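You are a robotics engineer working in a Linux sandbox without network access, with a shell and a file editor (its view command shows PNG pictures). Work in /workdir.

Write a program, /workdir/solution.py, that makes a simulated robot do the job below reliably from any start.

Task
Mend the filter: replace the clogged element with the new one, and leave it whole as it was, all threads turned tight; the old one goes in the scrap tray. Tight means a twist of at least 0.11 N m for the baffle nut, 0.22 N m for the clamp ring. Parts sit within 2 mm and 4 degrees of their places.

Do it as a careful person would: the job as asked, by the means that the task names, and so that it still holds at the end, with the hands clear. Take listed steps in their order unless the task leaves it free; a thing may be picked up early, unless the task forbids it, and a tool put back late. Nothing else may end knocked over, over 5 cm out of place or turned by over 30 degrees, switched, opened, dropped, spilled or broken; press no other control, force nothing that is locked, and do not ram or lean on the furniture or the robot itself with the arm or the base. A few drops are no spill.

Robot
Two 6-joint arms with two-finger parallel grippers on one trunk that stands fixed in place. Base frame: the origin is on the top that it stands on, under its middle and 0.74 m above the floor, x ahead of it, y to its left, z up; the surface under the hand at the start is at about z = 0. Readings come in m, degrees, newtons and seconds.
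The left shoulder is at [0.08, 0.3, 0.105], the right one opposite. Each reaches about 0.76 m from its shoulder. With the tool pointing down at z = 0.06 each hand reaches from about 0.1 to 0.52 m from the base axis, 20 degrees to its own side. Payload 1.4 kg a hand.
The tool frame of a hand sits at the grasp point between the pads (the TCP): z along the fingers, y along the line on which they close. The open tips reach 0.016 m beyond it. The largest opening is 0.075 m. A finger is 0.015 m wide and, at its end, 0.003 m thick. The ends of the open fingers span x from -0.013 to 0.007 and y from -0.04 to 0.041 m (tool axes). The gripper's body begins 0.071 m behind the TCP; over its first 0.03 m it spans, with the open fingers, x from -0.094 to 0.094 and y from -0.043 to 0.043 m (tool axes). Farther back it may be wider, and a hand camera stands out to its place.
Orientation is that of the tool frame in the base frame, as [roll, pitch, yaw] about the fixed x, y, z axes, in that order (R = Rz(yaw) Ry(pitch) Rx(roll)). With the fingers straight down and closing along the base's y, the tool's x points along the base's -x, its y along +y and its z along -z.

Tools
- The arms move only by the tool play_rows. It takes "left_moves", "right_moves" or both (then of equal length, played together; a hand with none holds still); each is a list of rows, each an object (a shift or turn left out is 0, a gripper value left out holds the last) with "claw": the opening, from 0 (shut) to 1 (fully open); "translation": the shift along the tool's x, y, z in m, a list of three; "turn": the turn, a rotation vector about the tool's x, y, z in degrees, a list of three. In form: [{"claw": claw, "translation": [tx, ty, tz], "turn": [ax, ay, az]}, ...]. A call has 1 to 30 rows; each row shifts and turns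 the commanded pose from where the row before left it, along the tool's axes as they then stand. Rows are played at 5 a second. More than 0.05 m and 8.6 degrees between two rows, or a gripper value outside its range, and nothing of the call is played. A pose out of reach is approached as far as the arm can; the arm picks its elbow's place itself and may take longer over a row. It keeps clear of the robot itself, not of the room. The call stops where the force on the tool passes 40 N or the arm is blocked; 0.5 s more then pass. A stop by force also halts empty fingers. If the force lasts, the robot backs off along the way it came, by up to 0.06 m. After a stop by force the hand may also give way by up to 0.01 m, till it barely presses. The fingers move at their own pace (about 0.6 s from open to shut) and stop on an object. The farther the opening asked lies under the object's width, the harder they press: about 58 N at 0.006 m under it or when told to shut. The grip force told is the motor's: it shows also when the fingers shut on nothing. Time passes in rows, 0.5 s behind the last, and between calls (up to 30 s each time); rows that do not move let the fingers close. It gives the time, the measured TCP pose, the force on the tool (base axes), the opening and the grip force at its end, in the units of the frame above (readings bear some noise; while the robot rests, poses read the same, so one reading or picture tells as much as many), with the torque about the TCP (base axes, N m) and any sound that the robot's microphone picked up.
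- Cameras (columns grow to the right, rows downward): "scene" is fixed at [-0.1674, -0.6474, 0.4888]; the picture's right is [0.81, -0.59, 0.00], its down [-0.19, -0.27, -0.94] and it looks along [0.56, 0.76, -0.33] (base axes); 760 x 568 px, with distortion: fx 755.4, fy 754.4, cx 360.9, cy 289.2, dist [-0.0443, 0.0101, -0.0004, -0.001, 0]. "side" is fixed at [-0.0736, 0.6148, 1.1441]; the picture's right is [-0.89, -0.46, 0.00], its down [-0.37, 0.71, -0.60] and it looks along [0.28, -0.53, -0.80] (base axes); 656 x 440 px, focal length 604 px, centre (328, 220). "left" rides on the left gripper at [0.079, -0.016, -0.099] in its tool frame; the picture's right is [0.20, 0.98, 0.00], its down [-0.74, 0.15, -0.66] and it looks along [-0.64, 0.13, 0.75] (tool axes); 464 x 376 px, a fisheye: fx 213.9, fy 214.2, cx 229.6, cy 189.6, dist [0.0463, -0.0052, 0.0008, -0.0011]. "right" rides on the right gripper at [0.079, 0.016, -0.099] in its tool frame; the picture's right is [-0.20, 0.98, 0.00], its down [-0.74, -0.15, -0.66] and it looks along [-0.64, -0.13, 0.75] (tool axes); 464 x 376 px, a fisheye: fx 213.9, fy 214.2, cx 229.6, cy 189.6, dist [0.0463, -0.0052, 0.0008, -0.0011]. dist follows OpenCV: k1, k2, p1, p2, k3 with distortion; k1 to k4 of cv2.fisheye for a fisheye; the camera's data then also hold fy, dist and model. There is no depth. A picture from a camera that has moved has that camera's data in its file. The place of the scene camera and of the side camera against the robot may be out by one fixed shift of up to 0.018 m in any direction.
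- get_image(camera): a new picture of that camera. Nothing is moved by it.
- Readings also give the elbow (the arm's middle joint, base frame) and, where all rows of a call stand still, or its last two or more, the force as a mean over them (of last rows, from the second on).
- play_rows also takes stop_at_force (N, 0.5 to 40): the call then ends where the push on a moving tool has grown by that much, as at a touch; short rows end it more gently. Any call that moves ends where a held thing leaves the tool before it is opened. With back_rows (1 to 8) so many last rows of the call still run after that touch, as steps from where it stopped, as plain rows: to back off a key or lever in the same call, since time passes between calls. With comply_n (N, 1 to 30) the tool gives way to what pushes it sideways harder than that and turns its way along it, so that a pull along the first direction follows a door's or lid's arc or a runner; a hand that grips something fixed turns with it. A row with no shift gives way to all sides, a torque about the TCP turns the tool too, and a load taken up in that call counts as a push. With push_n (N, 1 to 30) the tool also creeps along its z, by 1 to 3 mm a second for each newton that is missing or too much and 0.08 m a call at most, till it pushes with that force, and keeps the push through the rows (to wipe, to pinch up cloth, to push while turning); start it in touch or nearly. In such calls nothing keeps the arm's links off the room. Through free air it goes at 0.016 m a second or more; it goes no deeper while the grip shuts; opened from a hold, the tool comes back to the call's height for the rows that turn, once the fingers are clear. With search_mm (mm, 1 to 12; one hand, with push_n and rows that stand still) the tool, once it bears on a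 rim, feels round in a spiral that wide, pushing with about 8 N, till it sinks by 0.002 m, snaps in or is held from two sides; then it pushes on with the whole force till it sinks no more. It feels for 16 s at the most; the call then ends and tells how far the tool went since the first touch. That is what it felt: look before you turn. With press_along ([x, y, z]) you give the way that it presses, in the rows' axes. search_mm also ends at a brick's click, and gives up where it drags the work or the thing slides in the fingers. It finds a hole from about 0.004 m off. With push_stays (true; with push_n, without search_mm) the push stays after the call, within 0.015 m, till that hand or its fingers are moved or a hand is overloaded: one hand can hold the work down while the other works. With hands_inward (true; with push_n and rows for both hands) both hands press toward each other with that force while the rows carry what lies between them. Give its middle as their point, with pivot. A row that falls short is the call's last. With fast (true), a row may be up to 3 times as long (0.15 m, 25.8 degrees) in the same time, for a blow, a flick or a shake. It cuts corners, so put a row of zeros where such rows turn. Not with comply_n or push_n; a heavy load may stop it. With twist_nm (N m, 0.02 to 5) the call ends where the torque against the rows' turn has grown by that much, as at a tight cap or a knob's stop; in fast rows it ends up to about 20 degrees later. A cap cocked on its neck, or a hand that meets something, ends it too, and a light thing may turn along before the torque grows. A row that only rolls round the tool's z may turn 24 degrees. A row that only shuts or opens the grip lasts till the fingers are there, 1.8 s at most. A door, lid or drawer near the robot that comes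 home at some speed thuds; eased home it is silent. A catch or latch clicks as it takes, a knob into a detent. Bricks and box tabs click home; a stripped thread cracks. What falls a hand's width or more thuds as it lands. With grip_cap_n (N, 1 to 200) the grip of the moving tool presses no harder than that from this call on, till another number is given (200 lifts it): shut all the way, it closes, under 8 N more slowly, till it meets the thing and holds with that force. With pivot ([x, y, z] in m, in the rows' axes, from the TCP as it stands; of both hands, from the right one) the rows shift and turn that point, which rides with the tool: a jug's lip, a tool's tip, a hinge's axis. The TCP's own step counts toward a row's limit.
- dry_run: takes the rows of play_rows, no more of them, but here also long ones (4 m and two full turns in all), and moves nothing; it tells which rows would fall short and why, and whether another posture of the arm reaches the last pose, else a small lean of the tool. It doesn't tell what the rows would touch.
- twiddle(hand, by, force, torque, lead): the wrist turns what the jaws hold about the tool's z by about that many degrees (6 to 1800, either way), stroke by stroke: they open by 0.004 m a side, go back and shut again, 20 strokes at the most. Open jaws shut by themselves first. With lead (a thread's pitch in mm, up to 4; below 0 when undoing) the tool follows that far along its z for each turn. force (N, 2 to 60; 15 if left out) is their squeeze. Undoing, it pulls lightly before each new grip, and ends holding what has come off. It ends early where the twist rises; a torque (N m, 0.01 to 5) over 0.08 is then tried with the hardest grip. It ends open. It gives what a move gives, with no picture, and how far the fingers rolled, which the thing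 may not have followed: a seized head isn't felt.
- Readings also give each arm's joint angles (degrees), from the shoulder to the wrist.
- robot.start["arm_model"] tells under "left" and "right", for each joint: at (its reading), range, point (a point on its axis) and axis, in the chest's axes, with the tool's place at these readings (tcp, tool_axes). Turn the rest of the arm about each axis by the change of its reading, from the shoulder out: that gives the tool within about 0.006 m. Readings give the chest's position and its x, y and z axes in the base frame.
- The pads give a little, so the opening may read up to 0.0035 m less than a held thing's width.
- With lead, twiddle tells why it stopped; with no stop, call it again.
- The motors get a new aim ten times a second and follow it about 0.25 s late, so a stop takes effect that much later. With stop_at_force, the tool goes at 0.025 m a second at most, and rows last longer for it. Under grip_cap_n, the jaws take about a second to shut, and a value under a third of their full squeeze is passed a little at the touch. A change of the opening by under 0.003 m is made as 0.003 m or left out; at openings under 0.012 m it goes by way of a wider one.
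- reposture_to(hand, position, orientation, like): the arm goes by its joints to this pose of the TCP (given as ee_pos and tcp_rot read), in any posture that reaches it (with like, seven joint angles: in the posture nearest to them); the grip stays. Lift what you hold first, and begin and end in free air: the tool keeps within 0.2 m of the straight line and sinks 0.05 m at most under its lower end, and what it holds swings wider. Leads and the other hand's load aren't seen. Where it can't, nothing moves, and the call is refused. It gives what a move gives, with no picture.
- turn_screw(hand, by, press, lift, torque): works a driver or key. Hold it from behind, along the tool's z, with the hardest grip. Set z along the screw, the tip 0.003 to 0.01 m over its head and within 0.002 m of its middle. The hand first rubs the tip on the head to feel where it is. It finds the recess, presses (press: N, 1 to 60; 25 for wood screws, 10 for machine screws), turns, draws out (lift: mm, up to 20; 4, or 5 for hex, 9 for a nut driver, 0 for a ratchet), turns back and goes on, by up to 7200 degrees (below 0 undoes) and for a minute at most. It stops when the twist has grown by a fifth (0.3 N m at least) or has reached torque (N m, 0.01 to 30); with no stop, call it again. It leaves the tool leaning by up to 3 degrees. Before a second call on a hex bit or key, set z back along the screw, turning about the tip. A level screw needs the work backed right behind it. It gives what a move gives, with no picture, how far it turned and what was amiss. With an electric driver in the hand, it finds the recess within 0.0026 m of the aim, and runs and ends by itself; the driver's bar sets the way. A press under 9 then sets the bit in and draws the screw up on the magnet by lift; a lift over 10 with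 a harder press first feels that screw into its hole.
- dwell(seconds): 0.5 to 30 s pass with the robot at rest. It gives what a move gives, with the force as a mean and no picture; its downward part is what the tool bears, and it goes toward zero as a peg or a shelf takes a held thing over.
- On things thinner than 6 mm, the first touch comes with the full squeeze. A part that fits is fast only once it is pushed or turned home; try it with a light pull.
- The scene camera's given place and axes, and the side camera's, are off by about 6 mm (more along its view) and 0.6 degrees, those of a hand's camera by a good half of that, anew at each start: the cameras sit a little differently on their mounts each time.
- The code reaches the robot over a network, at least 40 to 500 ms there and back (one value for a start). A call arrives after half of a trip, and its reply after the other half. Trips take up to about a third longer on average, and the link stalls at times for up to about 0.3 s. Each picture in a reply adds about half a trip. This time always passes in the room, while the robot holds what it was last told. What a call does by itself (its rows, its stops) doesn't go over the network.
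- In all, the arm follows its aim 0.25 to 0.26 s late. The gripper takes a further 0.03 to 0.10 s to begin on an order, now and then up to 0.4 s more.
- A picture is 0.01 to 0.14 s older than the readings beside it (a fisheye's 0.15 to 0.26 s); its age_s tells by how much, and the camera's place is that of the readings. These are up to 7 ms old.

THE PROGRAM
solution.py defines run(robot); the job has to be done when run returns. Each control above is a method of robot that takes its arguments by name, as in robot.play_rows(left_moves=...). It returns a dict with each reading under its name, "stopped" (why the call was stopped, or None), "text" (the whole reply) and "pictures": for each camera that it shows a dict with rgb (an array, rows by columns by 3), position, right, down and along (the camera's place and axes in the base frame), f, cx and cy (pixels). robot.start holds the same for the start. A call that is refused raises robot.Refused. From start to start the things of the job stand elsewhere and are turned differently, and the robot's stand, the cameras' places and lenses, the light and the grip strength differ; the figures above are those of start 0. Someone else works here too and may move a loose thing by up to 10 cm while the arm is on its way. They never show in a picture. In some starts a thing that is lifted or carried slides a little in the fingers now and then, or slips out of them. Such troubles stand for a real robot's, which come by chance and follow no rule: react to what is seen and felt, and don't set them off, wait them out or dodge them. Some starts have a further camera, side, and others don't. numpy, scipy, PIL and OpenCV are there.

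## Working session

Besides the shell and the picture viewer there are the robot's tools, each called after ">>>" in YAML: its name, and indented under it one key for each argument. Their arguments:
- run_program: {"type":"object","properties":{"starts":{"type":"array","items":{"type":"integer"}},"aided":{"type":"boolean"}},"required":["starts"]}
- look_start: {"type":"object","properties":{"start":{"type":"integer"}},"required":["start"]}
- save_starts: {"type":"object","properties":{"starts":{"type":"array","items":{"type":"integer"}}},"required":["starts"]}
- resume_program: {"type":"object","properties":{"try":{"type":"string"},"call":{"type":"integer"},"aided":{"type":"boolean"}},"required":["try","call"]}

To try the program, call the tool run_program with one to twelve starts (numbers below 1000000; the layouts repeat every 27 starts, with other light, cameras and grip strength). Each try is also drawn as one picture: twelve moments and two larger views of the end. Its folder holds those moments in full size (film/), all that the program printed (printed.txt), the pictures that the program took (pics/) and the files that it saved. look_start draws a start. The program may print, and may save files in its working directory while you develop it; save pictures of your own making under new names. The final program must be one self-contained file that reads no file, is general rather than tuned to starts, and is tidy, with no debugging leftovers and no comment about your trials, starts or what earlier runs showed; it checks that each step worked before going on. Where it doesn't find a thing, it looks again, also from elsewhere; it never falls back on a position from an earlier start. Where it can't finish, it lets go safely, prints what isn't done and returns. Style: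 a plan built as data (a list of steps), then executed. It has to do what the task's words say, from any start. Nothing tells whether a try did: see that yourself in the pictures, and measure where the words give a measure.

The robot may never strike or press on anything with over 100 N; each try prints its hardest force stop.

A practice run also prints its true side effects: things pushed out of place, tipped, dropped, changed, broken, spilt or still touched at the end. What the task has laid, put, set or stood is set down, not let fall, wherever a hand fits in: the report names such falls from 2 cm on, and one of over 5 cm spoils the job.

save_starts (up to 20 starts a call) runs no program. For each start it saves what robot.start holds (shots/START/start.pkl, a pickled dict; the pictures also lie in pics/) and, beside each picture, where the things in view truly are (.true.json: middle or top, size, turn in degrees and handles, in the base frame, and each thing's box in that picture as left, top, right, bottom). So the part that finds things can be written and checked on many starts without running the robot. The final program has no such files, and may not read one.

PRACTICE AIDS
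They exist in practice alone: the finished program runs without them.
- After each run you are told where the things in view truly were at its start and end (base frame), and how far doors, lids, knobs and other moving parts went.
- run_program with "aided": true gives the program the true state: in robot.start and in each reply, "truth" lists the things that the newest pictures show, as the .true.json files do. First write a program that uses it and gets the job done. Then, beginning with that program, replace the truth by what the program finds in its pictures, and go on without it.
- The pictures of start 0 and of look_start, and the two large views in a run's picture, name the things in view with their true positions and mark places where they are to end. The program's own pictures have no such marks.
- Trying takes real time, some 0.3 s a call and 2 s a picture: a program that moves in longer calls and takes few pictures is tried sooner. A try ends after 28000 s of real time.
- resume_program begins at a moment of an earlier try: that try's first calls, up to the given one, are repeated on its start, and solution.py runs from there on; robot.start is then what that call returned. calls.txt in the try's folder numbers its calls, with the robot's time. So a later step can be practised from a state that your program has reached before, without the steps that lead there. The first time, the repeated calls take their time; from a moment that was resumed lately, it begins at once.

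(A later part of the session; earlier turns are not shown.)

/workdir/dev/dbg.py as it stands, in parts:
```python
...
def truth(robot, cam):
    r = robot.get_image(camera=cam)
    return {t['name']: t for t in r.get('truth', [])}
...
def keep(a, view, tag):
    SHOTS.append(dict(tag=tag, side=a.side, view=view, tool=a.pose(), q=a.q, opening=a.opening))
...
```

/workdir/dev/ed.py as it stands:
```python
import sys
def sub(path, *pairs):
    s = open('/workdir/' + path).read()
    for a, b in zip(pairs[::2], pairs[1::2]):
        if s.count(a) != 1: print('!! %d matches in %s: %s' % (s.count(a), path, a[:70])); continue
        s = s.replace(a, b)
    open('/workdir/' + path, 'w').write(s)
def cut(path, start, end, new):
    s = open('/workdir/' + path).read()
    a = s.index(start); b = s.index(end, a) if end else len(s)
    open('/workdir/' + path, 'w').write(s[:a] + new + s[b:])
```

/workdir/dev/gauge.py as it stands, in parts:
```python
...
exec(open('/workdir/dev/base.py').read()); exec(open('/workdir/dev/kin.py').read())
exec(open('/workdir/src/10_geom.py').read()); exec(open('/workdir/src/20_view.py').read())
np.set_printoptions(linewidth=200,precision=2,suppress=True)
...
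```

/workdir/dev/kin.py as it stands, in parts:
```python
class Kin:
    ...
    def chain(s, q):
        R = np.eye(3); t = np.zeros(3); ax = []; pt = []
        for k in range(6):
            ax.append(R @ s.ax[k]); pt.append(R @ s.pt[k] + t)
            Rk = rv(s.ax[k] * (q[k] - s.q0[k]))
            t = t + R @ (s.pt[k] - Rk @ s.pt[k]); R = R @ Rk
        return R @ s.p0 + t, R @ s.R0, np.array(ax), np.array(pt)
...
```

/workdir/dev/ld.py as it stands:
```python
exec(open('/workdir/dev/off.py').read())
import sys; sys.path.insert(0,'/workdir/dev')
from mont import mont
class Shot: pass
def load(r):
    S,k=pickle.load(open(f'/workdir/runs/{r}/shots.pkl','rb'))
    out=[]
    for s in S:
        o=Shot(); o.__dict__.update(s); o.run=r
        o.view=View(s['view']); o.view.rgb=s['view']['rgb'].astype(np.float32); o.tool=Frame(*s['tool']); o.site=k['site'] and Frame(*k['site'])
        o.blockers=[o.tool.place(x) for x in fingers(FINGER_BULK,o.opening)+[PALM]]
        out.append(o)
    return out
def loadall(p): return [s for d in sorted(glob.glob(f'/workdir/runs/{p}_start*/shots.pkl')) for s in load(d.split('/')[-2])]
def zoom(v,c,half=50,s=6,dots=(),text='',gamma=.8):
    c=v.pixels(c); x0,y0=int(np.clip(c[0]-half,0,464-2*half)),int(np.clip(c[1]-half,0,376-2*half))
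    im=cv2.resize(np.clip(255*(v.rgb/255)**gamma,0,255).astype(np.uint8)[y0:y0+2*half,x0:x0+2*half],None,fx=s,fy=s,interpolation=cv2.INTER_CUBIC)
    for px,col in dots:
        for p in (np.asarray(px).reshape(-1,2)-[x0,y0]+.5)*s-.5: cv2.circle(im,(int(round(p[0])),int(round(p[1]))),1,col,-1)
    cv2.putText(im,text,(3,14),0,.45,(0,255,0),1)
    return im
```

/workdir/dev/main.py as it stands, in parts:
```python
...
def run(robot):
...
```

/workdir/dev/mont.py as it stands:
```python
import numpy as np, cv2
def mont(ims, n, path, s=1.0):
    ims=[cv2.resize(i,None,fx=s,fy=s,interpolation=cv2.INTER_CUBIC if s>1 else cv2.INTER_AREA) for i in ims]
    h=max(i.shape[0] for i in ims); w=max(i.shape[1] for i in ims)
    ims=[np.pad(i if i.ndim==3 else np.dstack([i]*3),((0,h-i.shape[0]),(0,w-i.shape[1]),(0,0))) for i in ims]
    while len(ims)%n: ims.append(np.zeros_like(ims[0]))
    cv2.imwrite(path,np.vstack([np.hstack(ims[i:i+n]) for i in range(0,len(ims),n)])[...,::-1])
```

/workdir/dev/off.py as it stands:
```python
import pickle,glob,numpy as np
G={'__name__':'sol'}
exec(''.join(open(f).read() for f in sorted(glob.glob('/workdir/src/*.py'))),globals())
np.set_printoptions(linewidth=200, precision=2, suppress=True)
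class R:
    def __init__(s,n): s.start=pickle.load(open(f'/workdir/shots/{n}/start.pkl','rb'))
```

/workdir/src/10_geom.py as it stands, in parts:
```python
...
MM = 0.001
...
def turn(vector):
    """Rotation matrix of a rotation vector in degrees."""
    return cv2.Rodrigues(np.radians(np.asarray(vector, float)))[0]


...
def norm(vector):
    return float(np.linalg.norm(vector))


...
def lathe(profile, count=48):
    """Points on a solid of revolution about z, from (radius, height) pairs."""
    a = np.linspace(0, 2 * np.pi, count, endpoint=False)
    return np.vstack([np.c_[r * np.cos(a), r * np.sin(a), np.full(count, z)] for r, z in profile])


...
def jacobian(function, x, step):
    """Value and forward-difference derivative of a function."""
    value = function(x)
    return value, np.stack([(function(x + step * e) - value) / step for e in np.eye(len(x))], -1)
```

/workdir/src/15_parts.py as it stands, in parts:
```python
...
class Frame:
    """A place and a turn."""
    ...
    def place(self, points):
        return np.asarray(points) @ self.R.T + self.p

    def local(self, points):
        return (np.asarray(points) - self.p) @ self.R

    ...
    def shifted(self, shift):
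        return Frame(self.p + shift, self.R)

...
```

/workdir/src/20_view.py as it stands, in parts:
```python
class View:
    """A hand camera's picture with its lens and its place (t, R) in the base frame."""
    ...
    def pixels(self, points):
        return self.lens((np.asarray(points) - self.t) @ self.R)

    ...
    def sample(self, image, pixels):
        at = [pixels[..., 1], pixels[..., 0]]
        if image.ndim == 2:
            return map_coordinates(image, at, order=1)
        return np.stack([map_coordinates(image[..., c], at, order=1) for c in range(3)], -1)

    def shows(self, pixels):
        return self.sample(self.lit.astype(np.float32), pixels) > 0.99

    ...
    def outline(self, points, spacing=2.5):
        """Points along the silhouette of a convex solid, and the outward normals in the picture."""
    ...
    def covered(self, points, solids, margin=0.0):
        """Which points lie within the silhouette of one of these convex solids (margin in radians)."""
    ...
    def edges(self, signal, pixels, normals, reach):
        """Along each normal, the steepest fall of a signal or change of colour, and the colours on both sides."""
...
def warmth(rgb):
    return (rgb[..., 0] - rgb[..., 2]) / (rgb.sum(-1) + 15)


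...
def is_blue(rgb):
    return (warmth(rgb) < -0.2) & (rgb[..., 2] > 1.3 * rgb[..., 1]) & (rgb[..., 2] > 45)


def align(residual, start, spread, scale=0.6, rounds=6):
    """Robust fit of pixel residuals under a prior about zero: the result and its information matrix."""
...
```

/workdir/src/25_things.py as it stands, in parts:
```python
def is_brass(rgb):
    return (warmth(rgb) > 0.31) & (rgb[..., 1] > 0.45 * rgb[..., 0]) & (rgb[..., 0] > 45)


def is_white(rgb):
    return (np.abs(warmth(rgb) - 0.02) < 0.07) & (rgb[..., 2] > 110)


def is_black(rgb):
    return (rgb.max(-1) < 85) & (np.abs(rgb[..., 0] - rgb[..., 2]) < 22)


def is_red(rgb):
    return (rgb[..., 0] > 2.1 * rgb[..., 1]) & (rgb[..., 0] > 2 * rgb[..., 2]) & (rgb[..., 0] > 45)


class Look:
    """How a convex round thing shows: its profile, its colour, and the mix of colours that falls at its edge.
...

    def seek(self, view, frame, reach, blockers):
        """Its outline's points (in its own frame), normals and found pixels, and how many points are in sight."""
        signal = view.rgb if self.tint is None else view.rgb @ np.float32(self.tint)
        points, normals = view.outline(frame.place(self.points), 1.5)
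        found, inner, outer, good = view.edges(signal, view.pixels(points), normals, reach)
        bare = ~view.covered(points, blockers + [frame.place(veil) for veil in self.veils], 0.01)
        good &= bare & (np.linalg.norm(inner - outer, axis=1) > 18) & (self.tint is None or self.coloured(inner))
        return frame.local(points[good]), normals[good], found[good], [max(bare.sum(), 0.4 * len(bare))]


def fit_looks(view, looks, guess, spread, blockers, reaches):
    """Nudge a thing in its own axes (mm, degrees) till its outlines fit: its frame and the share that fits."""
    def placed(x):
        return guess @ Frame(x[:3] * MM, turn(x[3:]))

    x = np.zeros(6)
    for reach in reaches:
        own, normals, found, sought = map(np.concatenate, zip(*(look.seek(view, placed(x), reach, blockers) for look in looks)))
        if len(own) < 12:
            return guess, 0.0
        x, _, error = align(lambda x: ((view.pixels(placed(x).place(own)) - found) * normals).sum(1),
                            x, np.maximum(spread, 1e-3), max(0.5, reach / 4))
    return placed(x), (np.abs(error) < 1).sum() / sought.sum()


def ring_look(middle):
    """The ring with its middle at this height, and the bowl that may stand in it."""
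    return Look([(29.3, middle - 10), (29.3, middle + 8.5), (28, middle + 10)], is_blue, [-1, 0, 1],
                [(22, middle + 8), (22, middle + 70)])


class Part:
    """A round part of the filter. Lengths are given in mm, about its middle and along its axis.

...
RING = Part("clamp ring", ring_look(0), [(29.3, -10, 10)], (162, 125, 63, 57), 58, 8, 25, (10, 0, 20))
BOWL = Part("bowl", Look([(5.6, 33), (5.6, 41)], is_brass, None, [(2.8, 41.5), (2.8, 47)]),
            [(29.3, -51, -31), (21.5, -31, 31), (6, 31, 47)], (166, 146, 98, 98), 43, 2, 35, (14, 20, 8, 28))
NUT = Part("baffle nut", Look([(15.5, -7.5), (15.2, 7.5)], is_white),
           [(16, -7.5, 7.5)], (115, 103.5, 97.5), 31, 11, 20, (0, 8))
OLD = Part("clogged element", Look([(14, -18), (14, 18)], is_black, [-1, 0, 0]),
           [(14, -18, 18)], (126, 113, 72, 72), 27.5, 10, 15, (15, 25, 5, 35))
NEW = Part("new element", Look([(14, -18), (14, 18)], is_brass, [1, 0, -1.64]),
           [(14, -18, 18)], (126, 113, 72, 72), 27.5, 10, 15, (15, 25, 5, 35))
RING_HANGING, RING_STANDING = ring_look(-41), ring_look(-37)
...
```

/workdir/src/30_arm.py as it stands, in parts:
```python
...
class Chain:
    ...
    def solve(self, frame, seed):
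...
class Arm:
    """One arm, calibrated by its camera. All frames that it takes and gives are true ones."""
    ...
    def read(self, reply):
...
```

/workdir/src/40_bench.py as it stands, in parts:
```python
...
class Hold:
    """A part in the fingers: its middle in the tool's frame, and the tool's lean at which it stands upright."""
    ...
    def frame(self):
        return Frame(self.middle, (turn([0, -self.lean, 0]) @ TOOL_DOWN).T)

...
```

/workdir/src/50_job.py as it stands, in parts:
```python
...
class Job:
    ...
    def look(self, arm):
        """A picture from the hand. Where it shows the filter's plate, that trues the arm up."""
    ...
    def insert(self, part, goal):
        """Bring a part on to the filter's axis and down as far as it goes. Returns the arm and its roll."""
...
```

View /workdir/v/m.png

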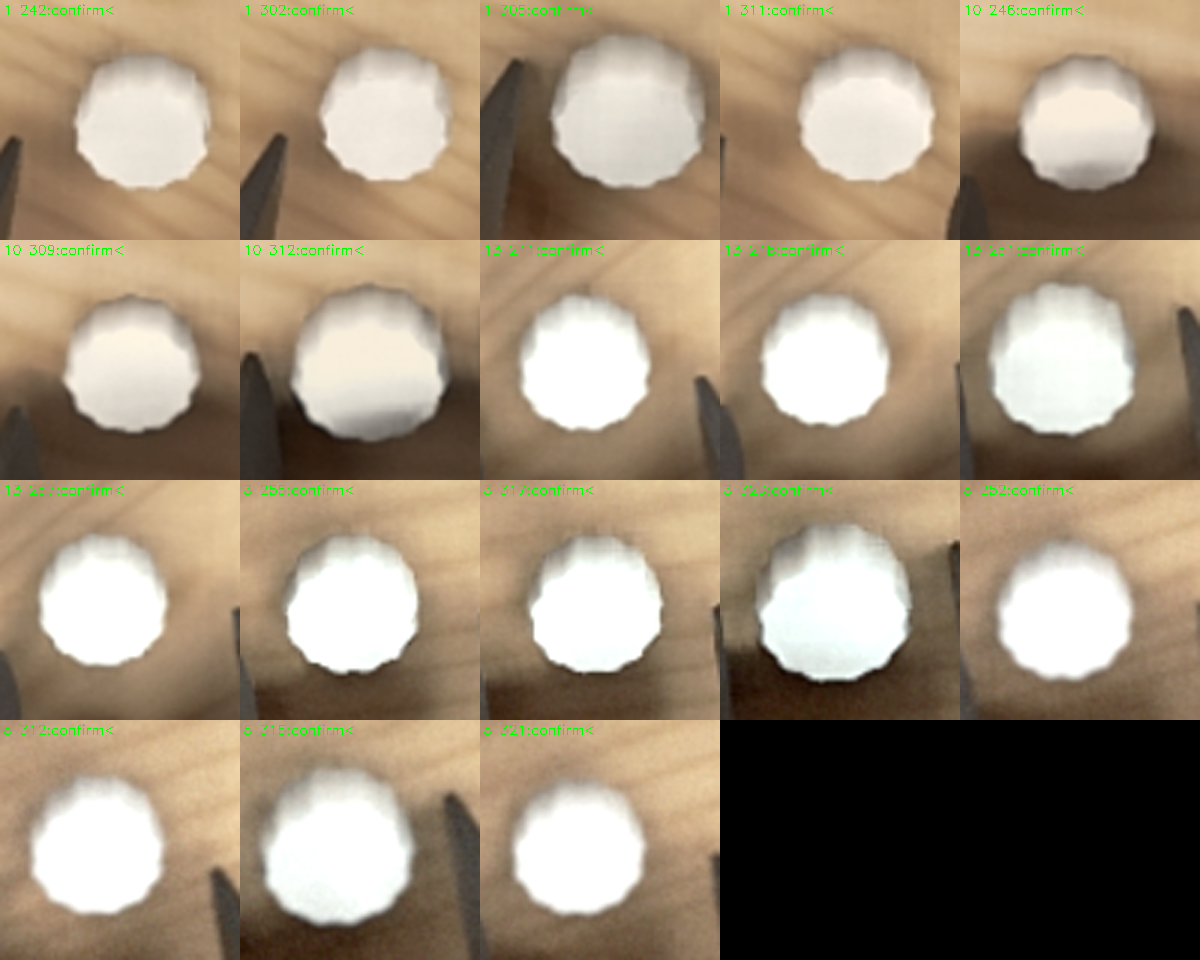

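```bash
cd /workdir && cat > dev/prof.py <<'E'
exec(open('/workdir/dev/ld.py').read())
S=loadall('024')
def prof(name, make, p0, sel, tint, col, veil=None, off=0):
    D=[(s,Frame(s.truth[name][0])) for s in S if s.fixed and s.truth.get(name) and s.truth[name][1]<=1 and sel(s,s.truth[name][0])]
    p=np.array(p0,float); X=np.zeros((len(D),3))
    for reach in (3,2,2,2):
        H=np.eye(len(p))*.01; g=np.zeros(len(p)); keep=[]; E=[]
        for k,(s,f) in enumerate(D):
            v=s.view; look=Look(make(p),col,tint,veil); fr=f.shifted(X[k]*MM)
            own,n,found,sought=look.seek(v,fr,reach,s.blockers)
            if len(own)<20: continue
            base=lathe(make(p))*MM
            # each outline point moves with its nearest lathe point
            idx=np.linalg.norm(own[:,None]-base[None],axis=2).argmin(1)
            def res(y): return ((v.pixels(f.shifted(y[-3:]*MM).place(own+(lathe(make(y[:-3]))*MM-base)[idx]))-found)*n).sum(1)
            e,J=jacobian(res,np.r_[p,X[k]],1e-2); w=1/(1+(e/.6)**2)/.36/6
            A=J.T@(J*w[:,None]); b=J.T@(w*e); m=len(p)
            C=np.linalg.inv(A[m:,m:]+np.eye(3)/.7**2); bb=b[m:]+X[k]/.7**2
            H+=A[:m,:m]-A[:m,m:]@C@A[m:,:m]; g+=b[:m]-A[:m,m:]@C@bb; keep.append((k,C,A[m:,:m],bb)); E.append(np.median(np.abs(e)))
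        dp=-np.linalg.solve(H,g); p+=dp
        for k,C,B,bb in keep: X[k]-=C@(bb+B@dp)
    print(name,len(keep),p,'+-',np.sqrt(np.diag(np.linalg.inv(H))),'nudge',X.mean(0),X.std(0),'err',np.median(E))
near=lambda s,c: norm(c-s.view.t)<.19
two=lambda p:[(p[0],p[1]),(p[2],p[3])]
if __name__=='__main__':
    prof('baffle nut',two,[15.5,-7.5,15,7],lambda s,c:near(s,c) and s.truth['filter bowl'] is not None and norm(s.truth['filter bowl'][0]-c)>.05,None,is_white)
    prof('baffle nut',two,[15.5,-7.5,15,7],lambda s,c:near(s,c) and c[2]<.012,None,is_white)
    prof('new element',two,[14,-18,14,18],lambda s,c:near(s,c) and (s.hold or c[2]<.03),[1,0,-1.64],is_brass)
    prof('clogged element',two,[14,-18,14,18],lambda s,c:near(s,c) and (s.hold or c[2]<.03),[-1,0,0],is_black)
    prof('clamp ring',two,[29.3,-10,29,10],near,[-1,0,1],is_blue,[(22,8),(22,70)])
    prof('filter bowl',two,[5.6,33,5.6,41],near,None,is_brass,[(2.8, 41.5), (2.8, 47)])
E
time python3 dev/prof.py
```

```text
baffle nut 103 [15.88 -6.59 15.21  5.88] +- [0.04 0.15 0.05 0.13] nudge [0.07 0.   0.  ] [0.42 0.4  0.25] err 0.4176652953024579
baffle nut 20 [14.9  -9.63 14.93  6.27] +- [0.12 0.43 0.1  0.31] nudge [-0.11  0.03 -0.  ] [0.46 0.63 0.14] err 0.6578656844788164
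new element 36 [ 13.71 -17.8   13.74  17.6 ] +- [0.04 0.21 0.05 0.17] nudge [ 0.02 -0.23  0.  ] [0.61 0.48 0.39] err 0.1964103616772085
clogged element 21 [ 14.   -16.86  13.95  18.08] +- [0.09 0.28 0.09 0.23] nudge [-0.03  1.12  0.  ] [0.42 0.73 0.5 ] err 0.6201057061546937
clamp ring 122 [28.87 -9.36 29.3   7.42] +- [0.05 0.2  0.04 0.21] nudge [-0.18 -0.11 -0.  ] [0.48 0.37 0.15] err 0.22267615050054715
filter bowl 214 [ 5.84 33.46  5.82 41.45] +- [0.02 0.08 0.02 0.08] nudge [-0.21 -0.01 -0.  ] [0.55 0.53 0.28] err 0.2852065898475232
real	0m10.818s
user	0m9.443s
sys	0m1.546s
```

```bash
cd /workdir && cat > /tmp/a.py <<'E'
exec(open('/workdir/dev/ld.py').read())
S=loadall('024')
ims=[]
for s in S:
    t=s.truth.get('clamp ring')
    if t and (('confirm' in s.tag and t[0][2]<.012 and norm(t[0]-s.tool.p)<.12) or ('check_height<tighten' in s.tag and s.opening>.06)) and s.run[9:] in '1 5 6 25 7 8'.split() and sum(i[0]==s.run for i in ims)<3:
        f=Frame(t[0]); v=s.view
        own,n,found,sought=RING.look.seek(v,f,3,s.blockers)
        ims.append((s.run,zoom(v,f.p+[0,0,.02],62,2,[(v.pixels(v.outline(f.place(RING.look.points),5)[0]),(255,0,0)),(found[::2],(0,255,0))],s.run[9:]+' '+s.tag[:12])))
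print(len(ims)); mont([i[1] for i in ims[:20]],5,'v/m.png')
E
python3 /tmp/a.py
```

```text
18
```

View /workdir/v/m.png

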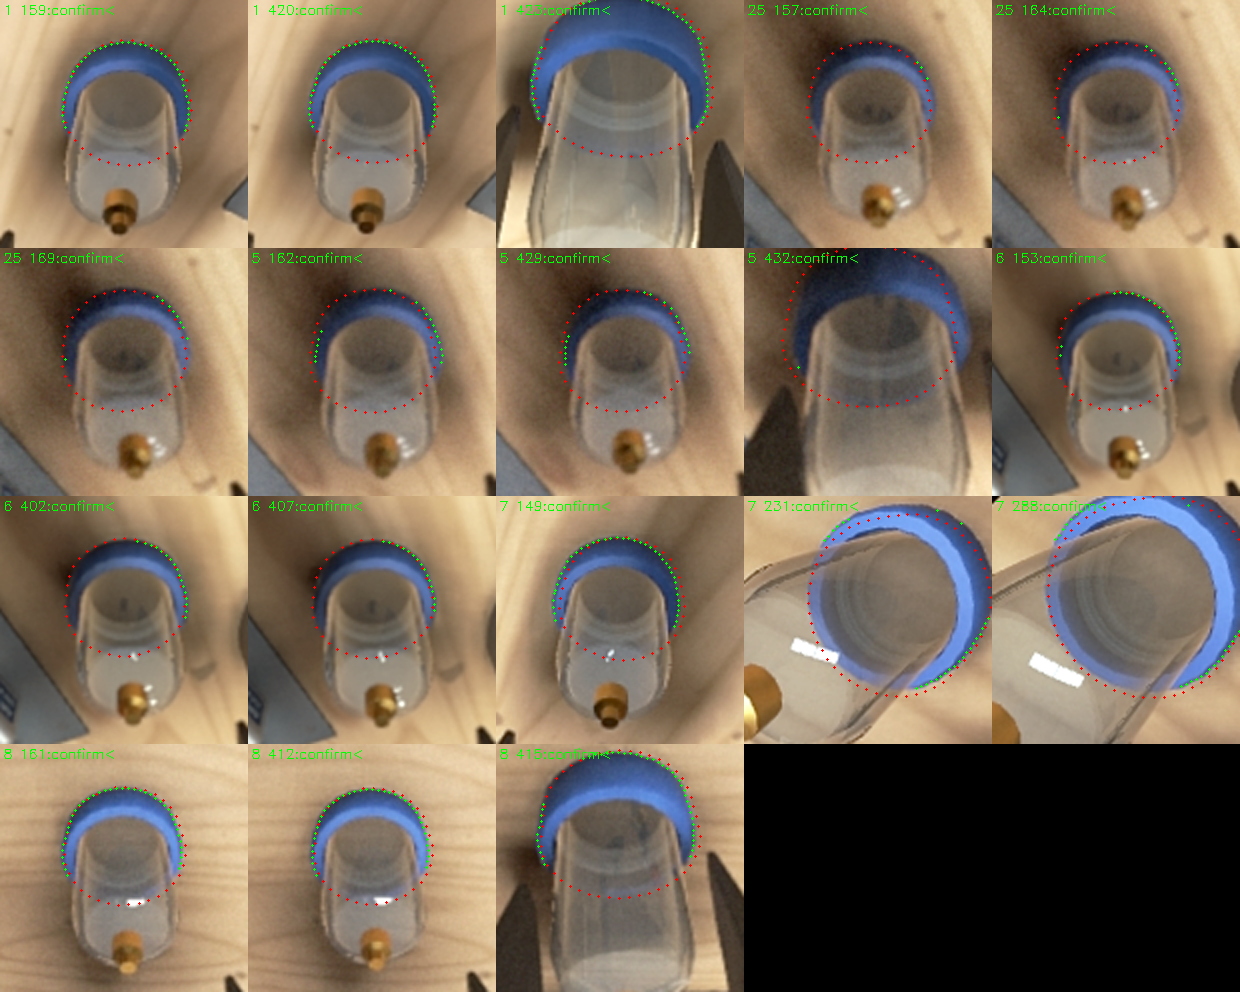

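```bash
cd /workdir && cat > /tmp/a.py <<'E'
exec(open('/workdir/dev/ld.py').read())
S=loadall('024')
def inside(v,pts,er):
    m=np.zeros(v.lit.shape,np.uint8); cv2.fillConvexPoly(m,np.int32(v.pixels(v.outline(pts)[0]).round()),1)
    return cv2.erode(m,np.ones((2*er+1,)*2,np.uint8))>0
for name,P,sel in (('new element',NEW,lambda s,c:c[2]<.03),('clogged element',OLD,lambda s,c:s.hold and s.hold[0]=='clogged element' or c[2]<.03),('baffle nut',NUT,lambda s,c:c[2]<.012),('filter bowl',BOWL,lambda s,c:1)):
    A=[]
    for s in S:
        t=s.truth.get(name)
        if t and sel(s,t[0]) and norm(t[0]-s.view.t)<.3 and not s.view.covered(t[0][None],s.blockers,.05)[0] and s.view.shows(s.view.pixels(t[0][None]))[0]:
            m=inside(s.view,Frame(t[0]).place(P.look.points),2)
            if m.sum()<15: continue
            c=s.view.rgb[m]; A.append(np.r_[np.percentile(warmth(c),[10,50,90]),np.percentile(c[:,1]/(c[:,0]+1),[10,50,90]),np.percentile(c.max(1),[10,50,90]),P.look.coloured(c).mean()])
    A=np.array(A); print(name,len(A)); print(np.percentile(A,[5,50,95],axis=0))
c=np.vstack([s.view.rgb[:150:7,100:360:7].reshape(-1,3) for s in S if 'survey' in s.tag]); print('bench',np.percentile(warmth(c),[25,50,75,90,97]))
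ims=[]
for s in S:
    for name in ('new element','clogged element'):
        t=s.truth.get(name)
        if t and t[0][2]<.03 and 'confirm' in s.tag and norm(t[0]-s.tool.p)<.07 and not any(i[0]==(s.run,name) for i in ims):
            ims.append(((s.run,name),zoom(s.view,t[0],45,2,[],s.run[9:])))
mont([i[1] for i in ims],7,'v/m.png')
E
python3 /tmp/a.py
```

```text
new element 114
[[  0.15   0.3    0.42   0.29   0.54   0.64  23.    78.6  126.65   0.45]
 [  0.29   0.41   0.45   0.56   0.6    0.78  79.   145.5  221.     0.79]
 [  0.36   0.45   0.52   0.59   0.73   0.95 144.7  181.35 255.     0.95]]
clogged element 48
[[  0.     0.17   0.23   0.     0.39   0.7    1.    21.35  30.     0.58]
 [  0.04   0.19   0.34   0.28   0.53   0.91   6.5   28.5   79.5    0.82]
 [  0.05   0.27   0.47   0.37   0.65   0.92  16.75  33.65 110.7    0.96]]
baffle nut 94
[[ -0.     0.     0.03   0.8    0.94   0.95 103.6  207.6  225.9    0.8 ]
 [  0.     0.     0.09   0.87   1.     1.   160.   255.   255.     0.88]
 [  0.03   0.04   0.15   0.97   1.01   1.03 202.21 255.   255.     1.  ]]
filter bowl 375
[[  0.     0.24   0.39   0.47   0.58   0.63  47.7   86.   121.63   0.38]
 [  0.2    0.37   0.43   0.58   0.63   0.84  96.   137.   212.     0.65]
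 [  0.36   0.41   0.52   0.62   0.78   1.   129.44 177.   255.     0.92]]
bench [0.13 0.16 0.18 0.2  0.36]
```

View /workdir/v/m.png

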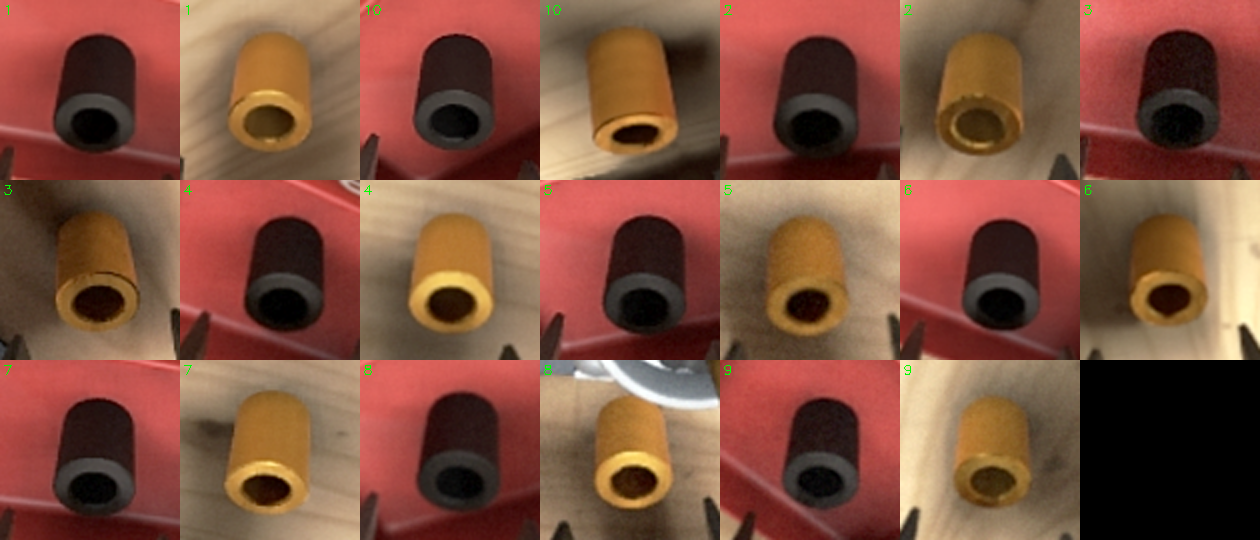

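```bash
cd /workdir && cat > /tmp/a.py <<'E'
exec(open('/workdir/dev/ld.py').read())
for r in sorted(glob.glob('/workdir/runs/02[34]_start*')):
    S=load(r.split('/')[-1]); out=[]
    for name in ('new element','baffle nut','filter bowl','clogged element'):
        last=None
        for s in S:
            t=s.truth.get(name)
            if s.hold and s.hold[0] in name: last=None; continue
            if t:
                if last is not None and norm(t[0]-last)>.012 and t[0][2]<.05 and last[2]<.05: out.append(f'{name} {s.tag} {(t[0]-last)*1e3}')
                last=t[0]
    print(r[-12:],out)
a=Arm(R(0),'right'); print(a.chain.range.T, a.resting)
E
python3 /tmp/a.py; cat dev/dryplan.py
```

```text
s/023_start1 []
s/023_start2 []
s/024_start1 []
/024_start10 ['new element 277:confirm<take [64. 47.  0.]']
/024_start13 []
s/024_start2 []
/024_start25 []
s/024_start3 []
s/024_start4 []
s/024_start5 []
s/024_start6 []
s/024_start7 []
s/024_start8 []
s/024_start9 []
[[-148.  -88.    2.  -88.    2. -118.]
 [ 173.  118.  175.   88.  178.  118.]] [-10.01 -15.25 100.52  81.1   90.    -0.01]
# kinematic stand-in for the robot: checks that the planner finds its ways on every layout
exec(open('/workdir/dev/off.py').read())
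import json,sys,time
def truth(n):
    T={}
    for f in glob.glob(f'/workdir/shots/{n}/pics/*.true.json'):
        d=json.load(open(f))
        for t in (d if isinstance(d,list) else d.get('things',d)): T[t['name']]=t
    return T
def follow(s,path,free=True):
    s.motors=path[-1].copy(); s.flank=np.zeros(6); LOG.append(len(path))
def claw(s,o,force=40): s.opening=o if o else s.want
Arm.follow=follow; Arm.may_follow=lambda s,p:True; Arm.claw=claw; Arm.note_fingers=lambda s,v:None
Job.look=lambda s,a:None; Job.confirm=lambda s,a,p:True; Job.refit=lambda s,a:None; Job.note_tray=lambda s,*a:1; Job.check_height=lambda s,*a:None
def grip(s,arm,part,force): arm.opening=part.width
Job.grip=grip
_co=Job.comes_off
def co(s,*a): _co(s,*a); return sys._getframe(1).f_code.co_name=='undo'
Job.comes_off=co
_ap=Job.approach
def ap(s,part,frame,goal):
    arm,tool=_ap(s,part,frame,goal); q=arm.reach(tool)
    print(f' {part.name[:4]}:{arm.side[0]} l{hold_of(part,tool,frame).lean:.0f} r{-q[5]:.0f} g{s.bench.gaps(arm,[q],part.opening,skip=[part,RING])[0][0]*1e3:.0f}',end='')
    return arm,tool
Job.approach=ap
for n in map(int,sys.argv[1:]):
    LOG=[]; t0=time.time(); T=truth(n); job=Job(R(n)); b=job.bench
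    b.site=Frame(np.array(T['clamp ring']['centre'])*[1,1,0]); b.tray=Frame(np.array(T['scrap tray']['centre'])*[1,1,0],about_z(T['scrap tray']['yaw']))
    for p in (RING,BOWL,NUT,OLD): b.places[p]=Frame(b.axis(p.home))
    b.places[NEW]=Frame(T['new element']['centre']); job.main=min(job.arms,key=lambda a:norm(b.site.p-a.shoulder)-.02*a.inward)
    for a in job.arms: a.reply={a.side+'_torque':[0,0,1]}
    job.draw_back(); print(n,end='')
    for words,action,*things in PLAN[2:]:
        try: action(job,*things)
        except Trouble as t: print('\n   FAIL',words,t,end=''); break
        if action is Job.set_aside: print(' @',(b.places[things[0]].p[:2]*1e3).round().astype(int),end='')
    print(' rows',sum(LOG),'cpu %.0f'%(time.time()-t0))
```

```bash
cd /workdir && cat > /tmp/e.py <<'E'
import sys; sys.path.insert(0,'/workdir/dev')
from ed import *
cut('src/25_things.py','def is_brass','def is_red','''def is_brass(rgb):
    return (warmth(rgb) > 0.28) & (rgb[..., 1] > 0.45 * rgb[..., 0]) & (rgb[..., 0] > 45)


def is_white(rgb):
    return (np.abs(warmth(rgb) - 0.025) < 0.075) & (rgb[..., 2] > 80)


def is_black(rgb):
    return (rgb.max(-1) < 90) & (np.abs(rgb[..., 0] - rgb[..., 2]) < 25)


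''')
cut('src/25_things.py','    def seek(','def ring_look','''    def seek(self, view, frame, reach, blockers):
        """Its outline's points (in its own frame), normals and found pixels, and how many points are in sight."""
        signal = view.rgb if self.tint is None else view.rgb @ np.float32(self.tint)
        points, normals = view.outline(frame.place(self.points), 1.5)
        found, inner, outer, good = view.edges(signal, view.pixels(points), normals, reach)
        bare = ~view.covered(points, blockers + [frame.place(veil) for veil in self.veils], 0.01)
        good &= bare & (np.linalg.norm(inner - outer, axis=1) > 14)
        return frame.local(points[good]), normals[good], found[good], [max(bare.sum(), 0.4 * len(bare))]

    def fill(self, view, frame, blockers):
        """The share of a band inside its outline that has its colour."""
        points, middle = view.outline(frame.place(self.points))[0], frame.place(self.points.mean(0))
        band = np.vstack([middle + share * (points - middle) for share in (0.6, 0.7, 0.8)])
        band = band[~view.covered(band, blockers + [frame.place(veil) for veil in self.veils], 0.01)]
        return self.coloured(view.sample(view.rgb, view.pixels(band))).sum() / max(len(band), len(points))


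def fit_looks(view, looks, guess, spread, blockers, reaches):
    """Nudge a thing in its own axes (mm, degrees) till its outlines fit: its frame and the share that fits."""
    def placed(x):
        return guess @ Frame(x[:3] * MM, turn(x[3:]))

    x = np.zeros(6)
    for reach in reaches:
        own, normals, found, sought = map(np.concatenate, zip(*(look.seek(view, placed(x), reach, blockers) for look in looks)))
        if len(own) < 12:
            return guess, 0.0
        x, _, error = align(lambda x: ((view.pixels(placed(x).place(own)) - found) * normals).sum(1),
                            x, np.maximum(spread, 1e-3), max(0.5, reach / 4))
    return placed(x), (np.abs(error) < 1.2).sum() / sought.sum()


''')
sub('src/25_things.py','[(29.3, middle - 10), (29.3, middle + 8.5), (28, middle + 10)]','[(29, middle - 9.5), (29.3, middle + 7), (27.5, middle + 9.5)]',
 '[(5.6, 33), (5.6, 41)]','[(5.8, 33.4), (5.8, 41.4)]','[(15.5, -7.5), (15.2, 7.5)]','[(15.7, -7.2), (15.1, 6)]',
 'Look([(14, -18), (14, 18)], is_black','Look([(13.9, -17.7), (13.9, 17.7)], is_black','Look([(14, -18), (14, 18)], is_brass','Look([(13.7, -17.7), (13.7, 17.7)], is_brass')
sub('src/20_view.py','return (warmth(rgb) < -0.2) & (rgb[..., 2] > 1.3 * rgb[..., 1]) & (rgb[..., 2] > 45)','return (warmth(rgb) < -0.2) & (rgb[..., 2] > 1.3 * rgb[..., 1]) & (rgb[..., 2] > 45)')
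E
python3 /tmp/e.py; cat > dev/evalfit.py <<'E'
exec(open('/workdir/dev/ld.py').read())
S=loadall(sys.argv[1] if len(sys.argv)>1 else '024'); rng=np.random.default_rng(0)
N={'baffle nut':NUT,'new element':NEW,'clogged element':OLD,'filter bowl':BOWL,'clamp ring':RING}
def report(title,rows):
    if not rows: return
    A=np.array([r[1] for r in rows]); F=A[A[:,5]>0]
    print(f'{title:28s} n{len(A):3d} share',np.percentile(A[:,3],[0,10,50]),'fill',np.percentile(A[:,4],[0,10,50]),'stray',np.percentile(A[:,6],[90,100]),'| err',F[:,:3].mean(0) if len(F) else '',F[:,:3].std(0) if len(F) else '', [r[0] for r in rows if r[1][3]<.45 or r[1][6]>2][:3])
def trial(s,looks,f,spread,reaches,pert):
    r0,_=fit_looks(s.view,looks,f,spread,s.blockers,(5,3,2))
    g=f@Frame(rng.uniform(-1,1,3)*pert*MM); r,sh=fit_looks(s.view,looks,g,spread,s.blockers,reaches)
    return s.run[9:]+' '+s.tag[:7],np.r_[(r.p-f.p)@s.tool.R*1e3,sh,min(l.fill(s.view,r,s.blockers) for l in looks),s.fixed,norm(r.p-r0.p)*1e3]
for name,P in N.items():
    bench,hand,high,neg=[],[],[],[]
    for s in S:
        t=s.truth.get(name)
        if not t or t[1]>3: continue
        f=Frame(t[0]); near=norm((t[0]-s.tool.p)[:2])<.025
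        if 'confirm' in s.tag and near and t[0][2]<.05 and P is not RING:
            looks=[P.look,RING_STANDING] if P is BOWL else [P.look]
            bench.append(trial(s,looks,f,(8,8,1.5,0,0,0),(10,5,3,2),np.array([5,5,0])))
            r,sh=fit_looks(s.view,looks,f.shifted(s.tool.R@[-.045,.01,0]*[1,1,0]),(8,8,1.5,0,0,0),s.blockers,(10,5,3,2)); neg.append([sh,min(l.fill(s.view,r,s.blockers) for l in looks)])
        if 'refit' in s.tag and s.hold and s.hold[0] in name:
            g=s.tool@Hold(P,s.hold[1],s.hold[2],0).frame
            hand.append(trial(s,[P.look,RING_HANGING] if P is BOWL else [P.look],Frame(t[0],g.R),(2,.5,2,0,2,0),(8,4,2.5,2),np.array([2,0,2])))
        if 'check_height' in s.tag and near and t[0][2]>.05 and abs(s.opening-P.opening)<.004 and (P is not OLD) and (P is not NUT or 'tighten' in s.tag) and (P is not NEW or 'mount' in s.tag):
            high.append(trial(s,[P.look],f,(.3,.3,6,0,0,0),(10,5,3,2),np.array([0,0,5])))
    report(name+' bench',bench); report(name+' hand',hand); report(name+' height',high)
    if neg: print('   negatives',np.max(neg,0), sum(a>.4 and b>.4 for a,b in neg))
E
python3 dev/evalfit.py
```

```text
baffle nut bench             n 62 share [0.26 0.61 0.83] fill [0.51 0.96 1.  ] stray [ 7.59 13.02] | err [-1.6   0.1   2.02] [2.46 1.89 2.22] ['1 311:con', '10 246:con', '10 309:con']
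baffle nut hand              n 20 share [0.82 0.83 0.96] fill [0.1  0.15 0.94] stray [0.58 0.82] | err [-0.15  0.15 -0.34] [0.62 0.89 0.91] []
baffle nut height            n 12 share [0.85 0.86 0.9 ] fill [0.01 0.09 0.29] stray [0.02 0.02] | err [ 0.14 -0.12  0.39] [0.09 0.26 0.62] []
   negatives [0.43 0.  ] 0
new element bench            n 20 share [0.6  0.96 1.  ] fill [0.47 0.79 0.85] stray [0.01 0.04] | err [ 0.35 -0.63 -0.24] [0.74 1.54 1.42] []
new element hand             n 10 share [0.77 0.94 0.99] fill [0.77 0.77 0.89] stray [0.15 0.43] | err [ 0.07 -0.35 -0.38] [0.54 0.47 0.61] []
new element height           n 10 share [0.75 0.9  0.94] fill [0.8  0.8  0.84] stray [0.01 0.01] | err [-0.   -0.37 -0.16] [0.3  0.39 0.27] []
   negatives [0.49 0.8 ] 1
clogged element bench        n 13 share [0.85 0.92 1.  ] fill [0.99 1.   1.  ] stray [0.01 0.05] | err [ 0.67  2.77 -1.  ] [1.18 1.17 1.08] []
clogged element hand         n 11 share [0.77 1.   1.  ] fill [1. 1. 1.] stray [0.1 0.2] | err [ 0.59  2.03 -1.37] [1.58 1.01 1.41] []
   negatives [0.51 0.73] 2
filter bowl bench            n103 share [0.24 0.9  0.97] fill [0.   0.3  0.51] stray [ 0.01 12.14] | err [ 0.34  1.03 -1.89] [0.93 2.2  1.48] ['5 498:con', '5 516:con', '5 603:con']
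filter bowl hand             n 18 share [0.82 0.87 0.99] fill [0.46 0.5  0.87] stray [0.06 0.09] | err [ 0.32 -0.48 -1.03] [1.27 1.37 1.39] []
filter bowl height           n  6 share [0.53 0.77 1.  ] fill [0.46 0.7  0.96] stray [4.06 8.11] | err [-0.29 -0.1  -1.08] [0.78 0.32 2.75] ['3 450:che']
   negatives [0.54 0.01] 0
clamp ring height            n 12 share [0.9  0.93 1.  ] fill [0.   0.   0.01] stray [0.03 0.04] | err [-0.02  0.27 -0.27] [0.26 0.35 0.45] []
```

```bash
cd /workdir && cat > /tmp/a.py <<'E'
exec(open('/workdir/dev/ld.py').read())
S=loadall('024')
P=lathe([(21.5,-44),(21.5,5),(20.5,22),(17,28),(10,32)])*MM
ims=[]
for s in S:
    t=s.truth.get('filter bowl')
    if t and s.fixed and t[0][2]<.05 and .1<norm(t[0]-s.view.t)<.24 and s.view.shows(s.view.pixels(t[0][None]))[0] and not s.view.covered(t[0][None],s.blockers,.2)[0] and sum(i[0]==s.run for i in ims)<1:
        f=Frame(t[0]); v=s.view
        ims.append((s.run,zoom(v,f.p,65,2.4,[(v.pixels(v.outline(f.place(P),7)[0]),(255,0,0))],s.run[9:]+' '+s.tag[:12])))
        w=View.__new__(View); w.__dict__.update(v.__dict__); w.rgb=np.dstack([np.clip(128+(warmth(cv2.GaussianBlur(v.rgb,(0,0),.8))-.1)*900,0,255)]*3)
        ims.append((s.run,zoom(w,f.p,65,2.4,gamma=1)))
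print(len(ims)); mont([i[1] for i in ims[:12]],4,'v/m.png')
E
python3 /tmp/a.py
```

```text
24
```

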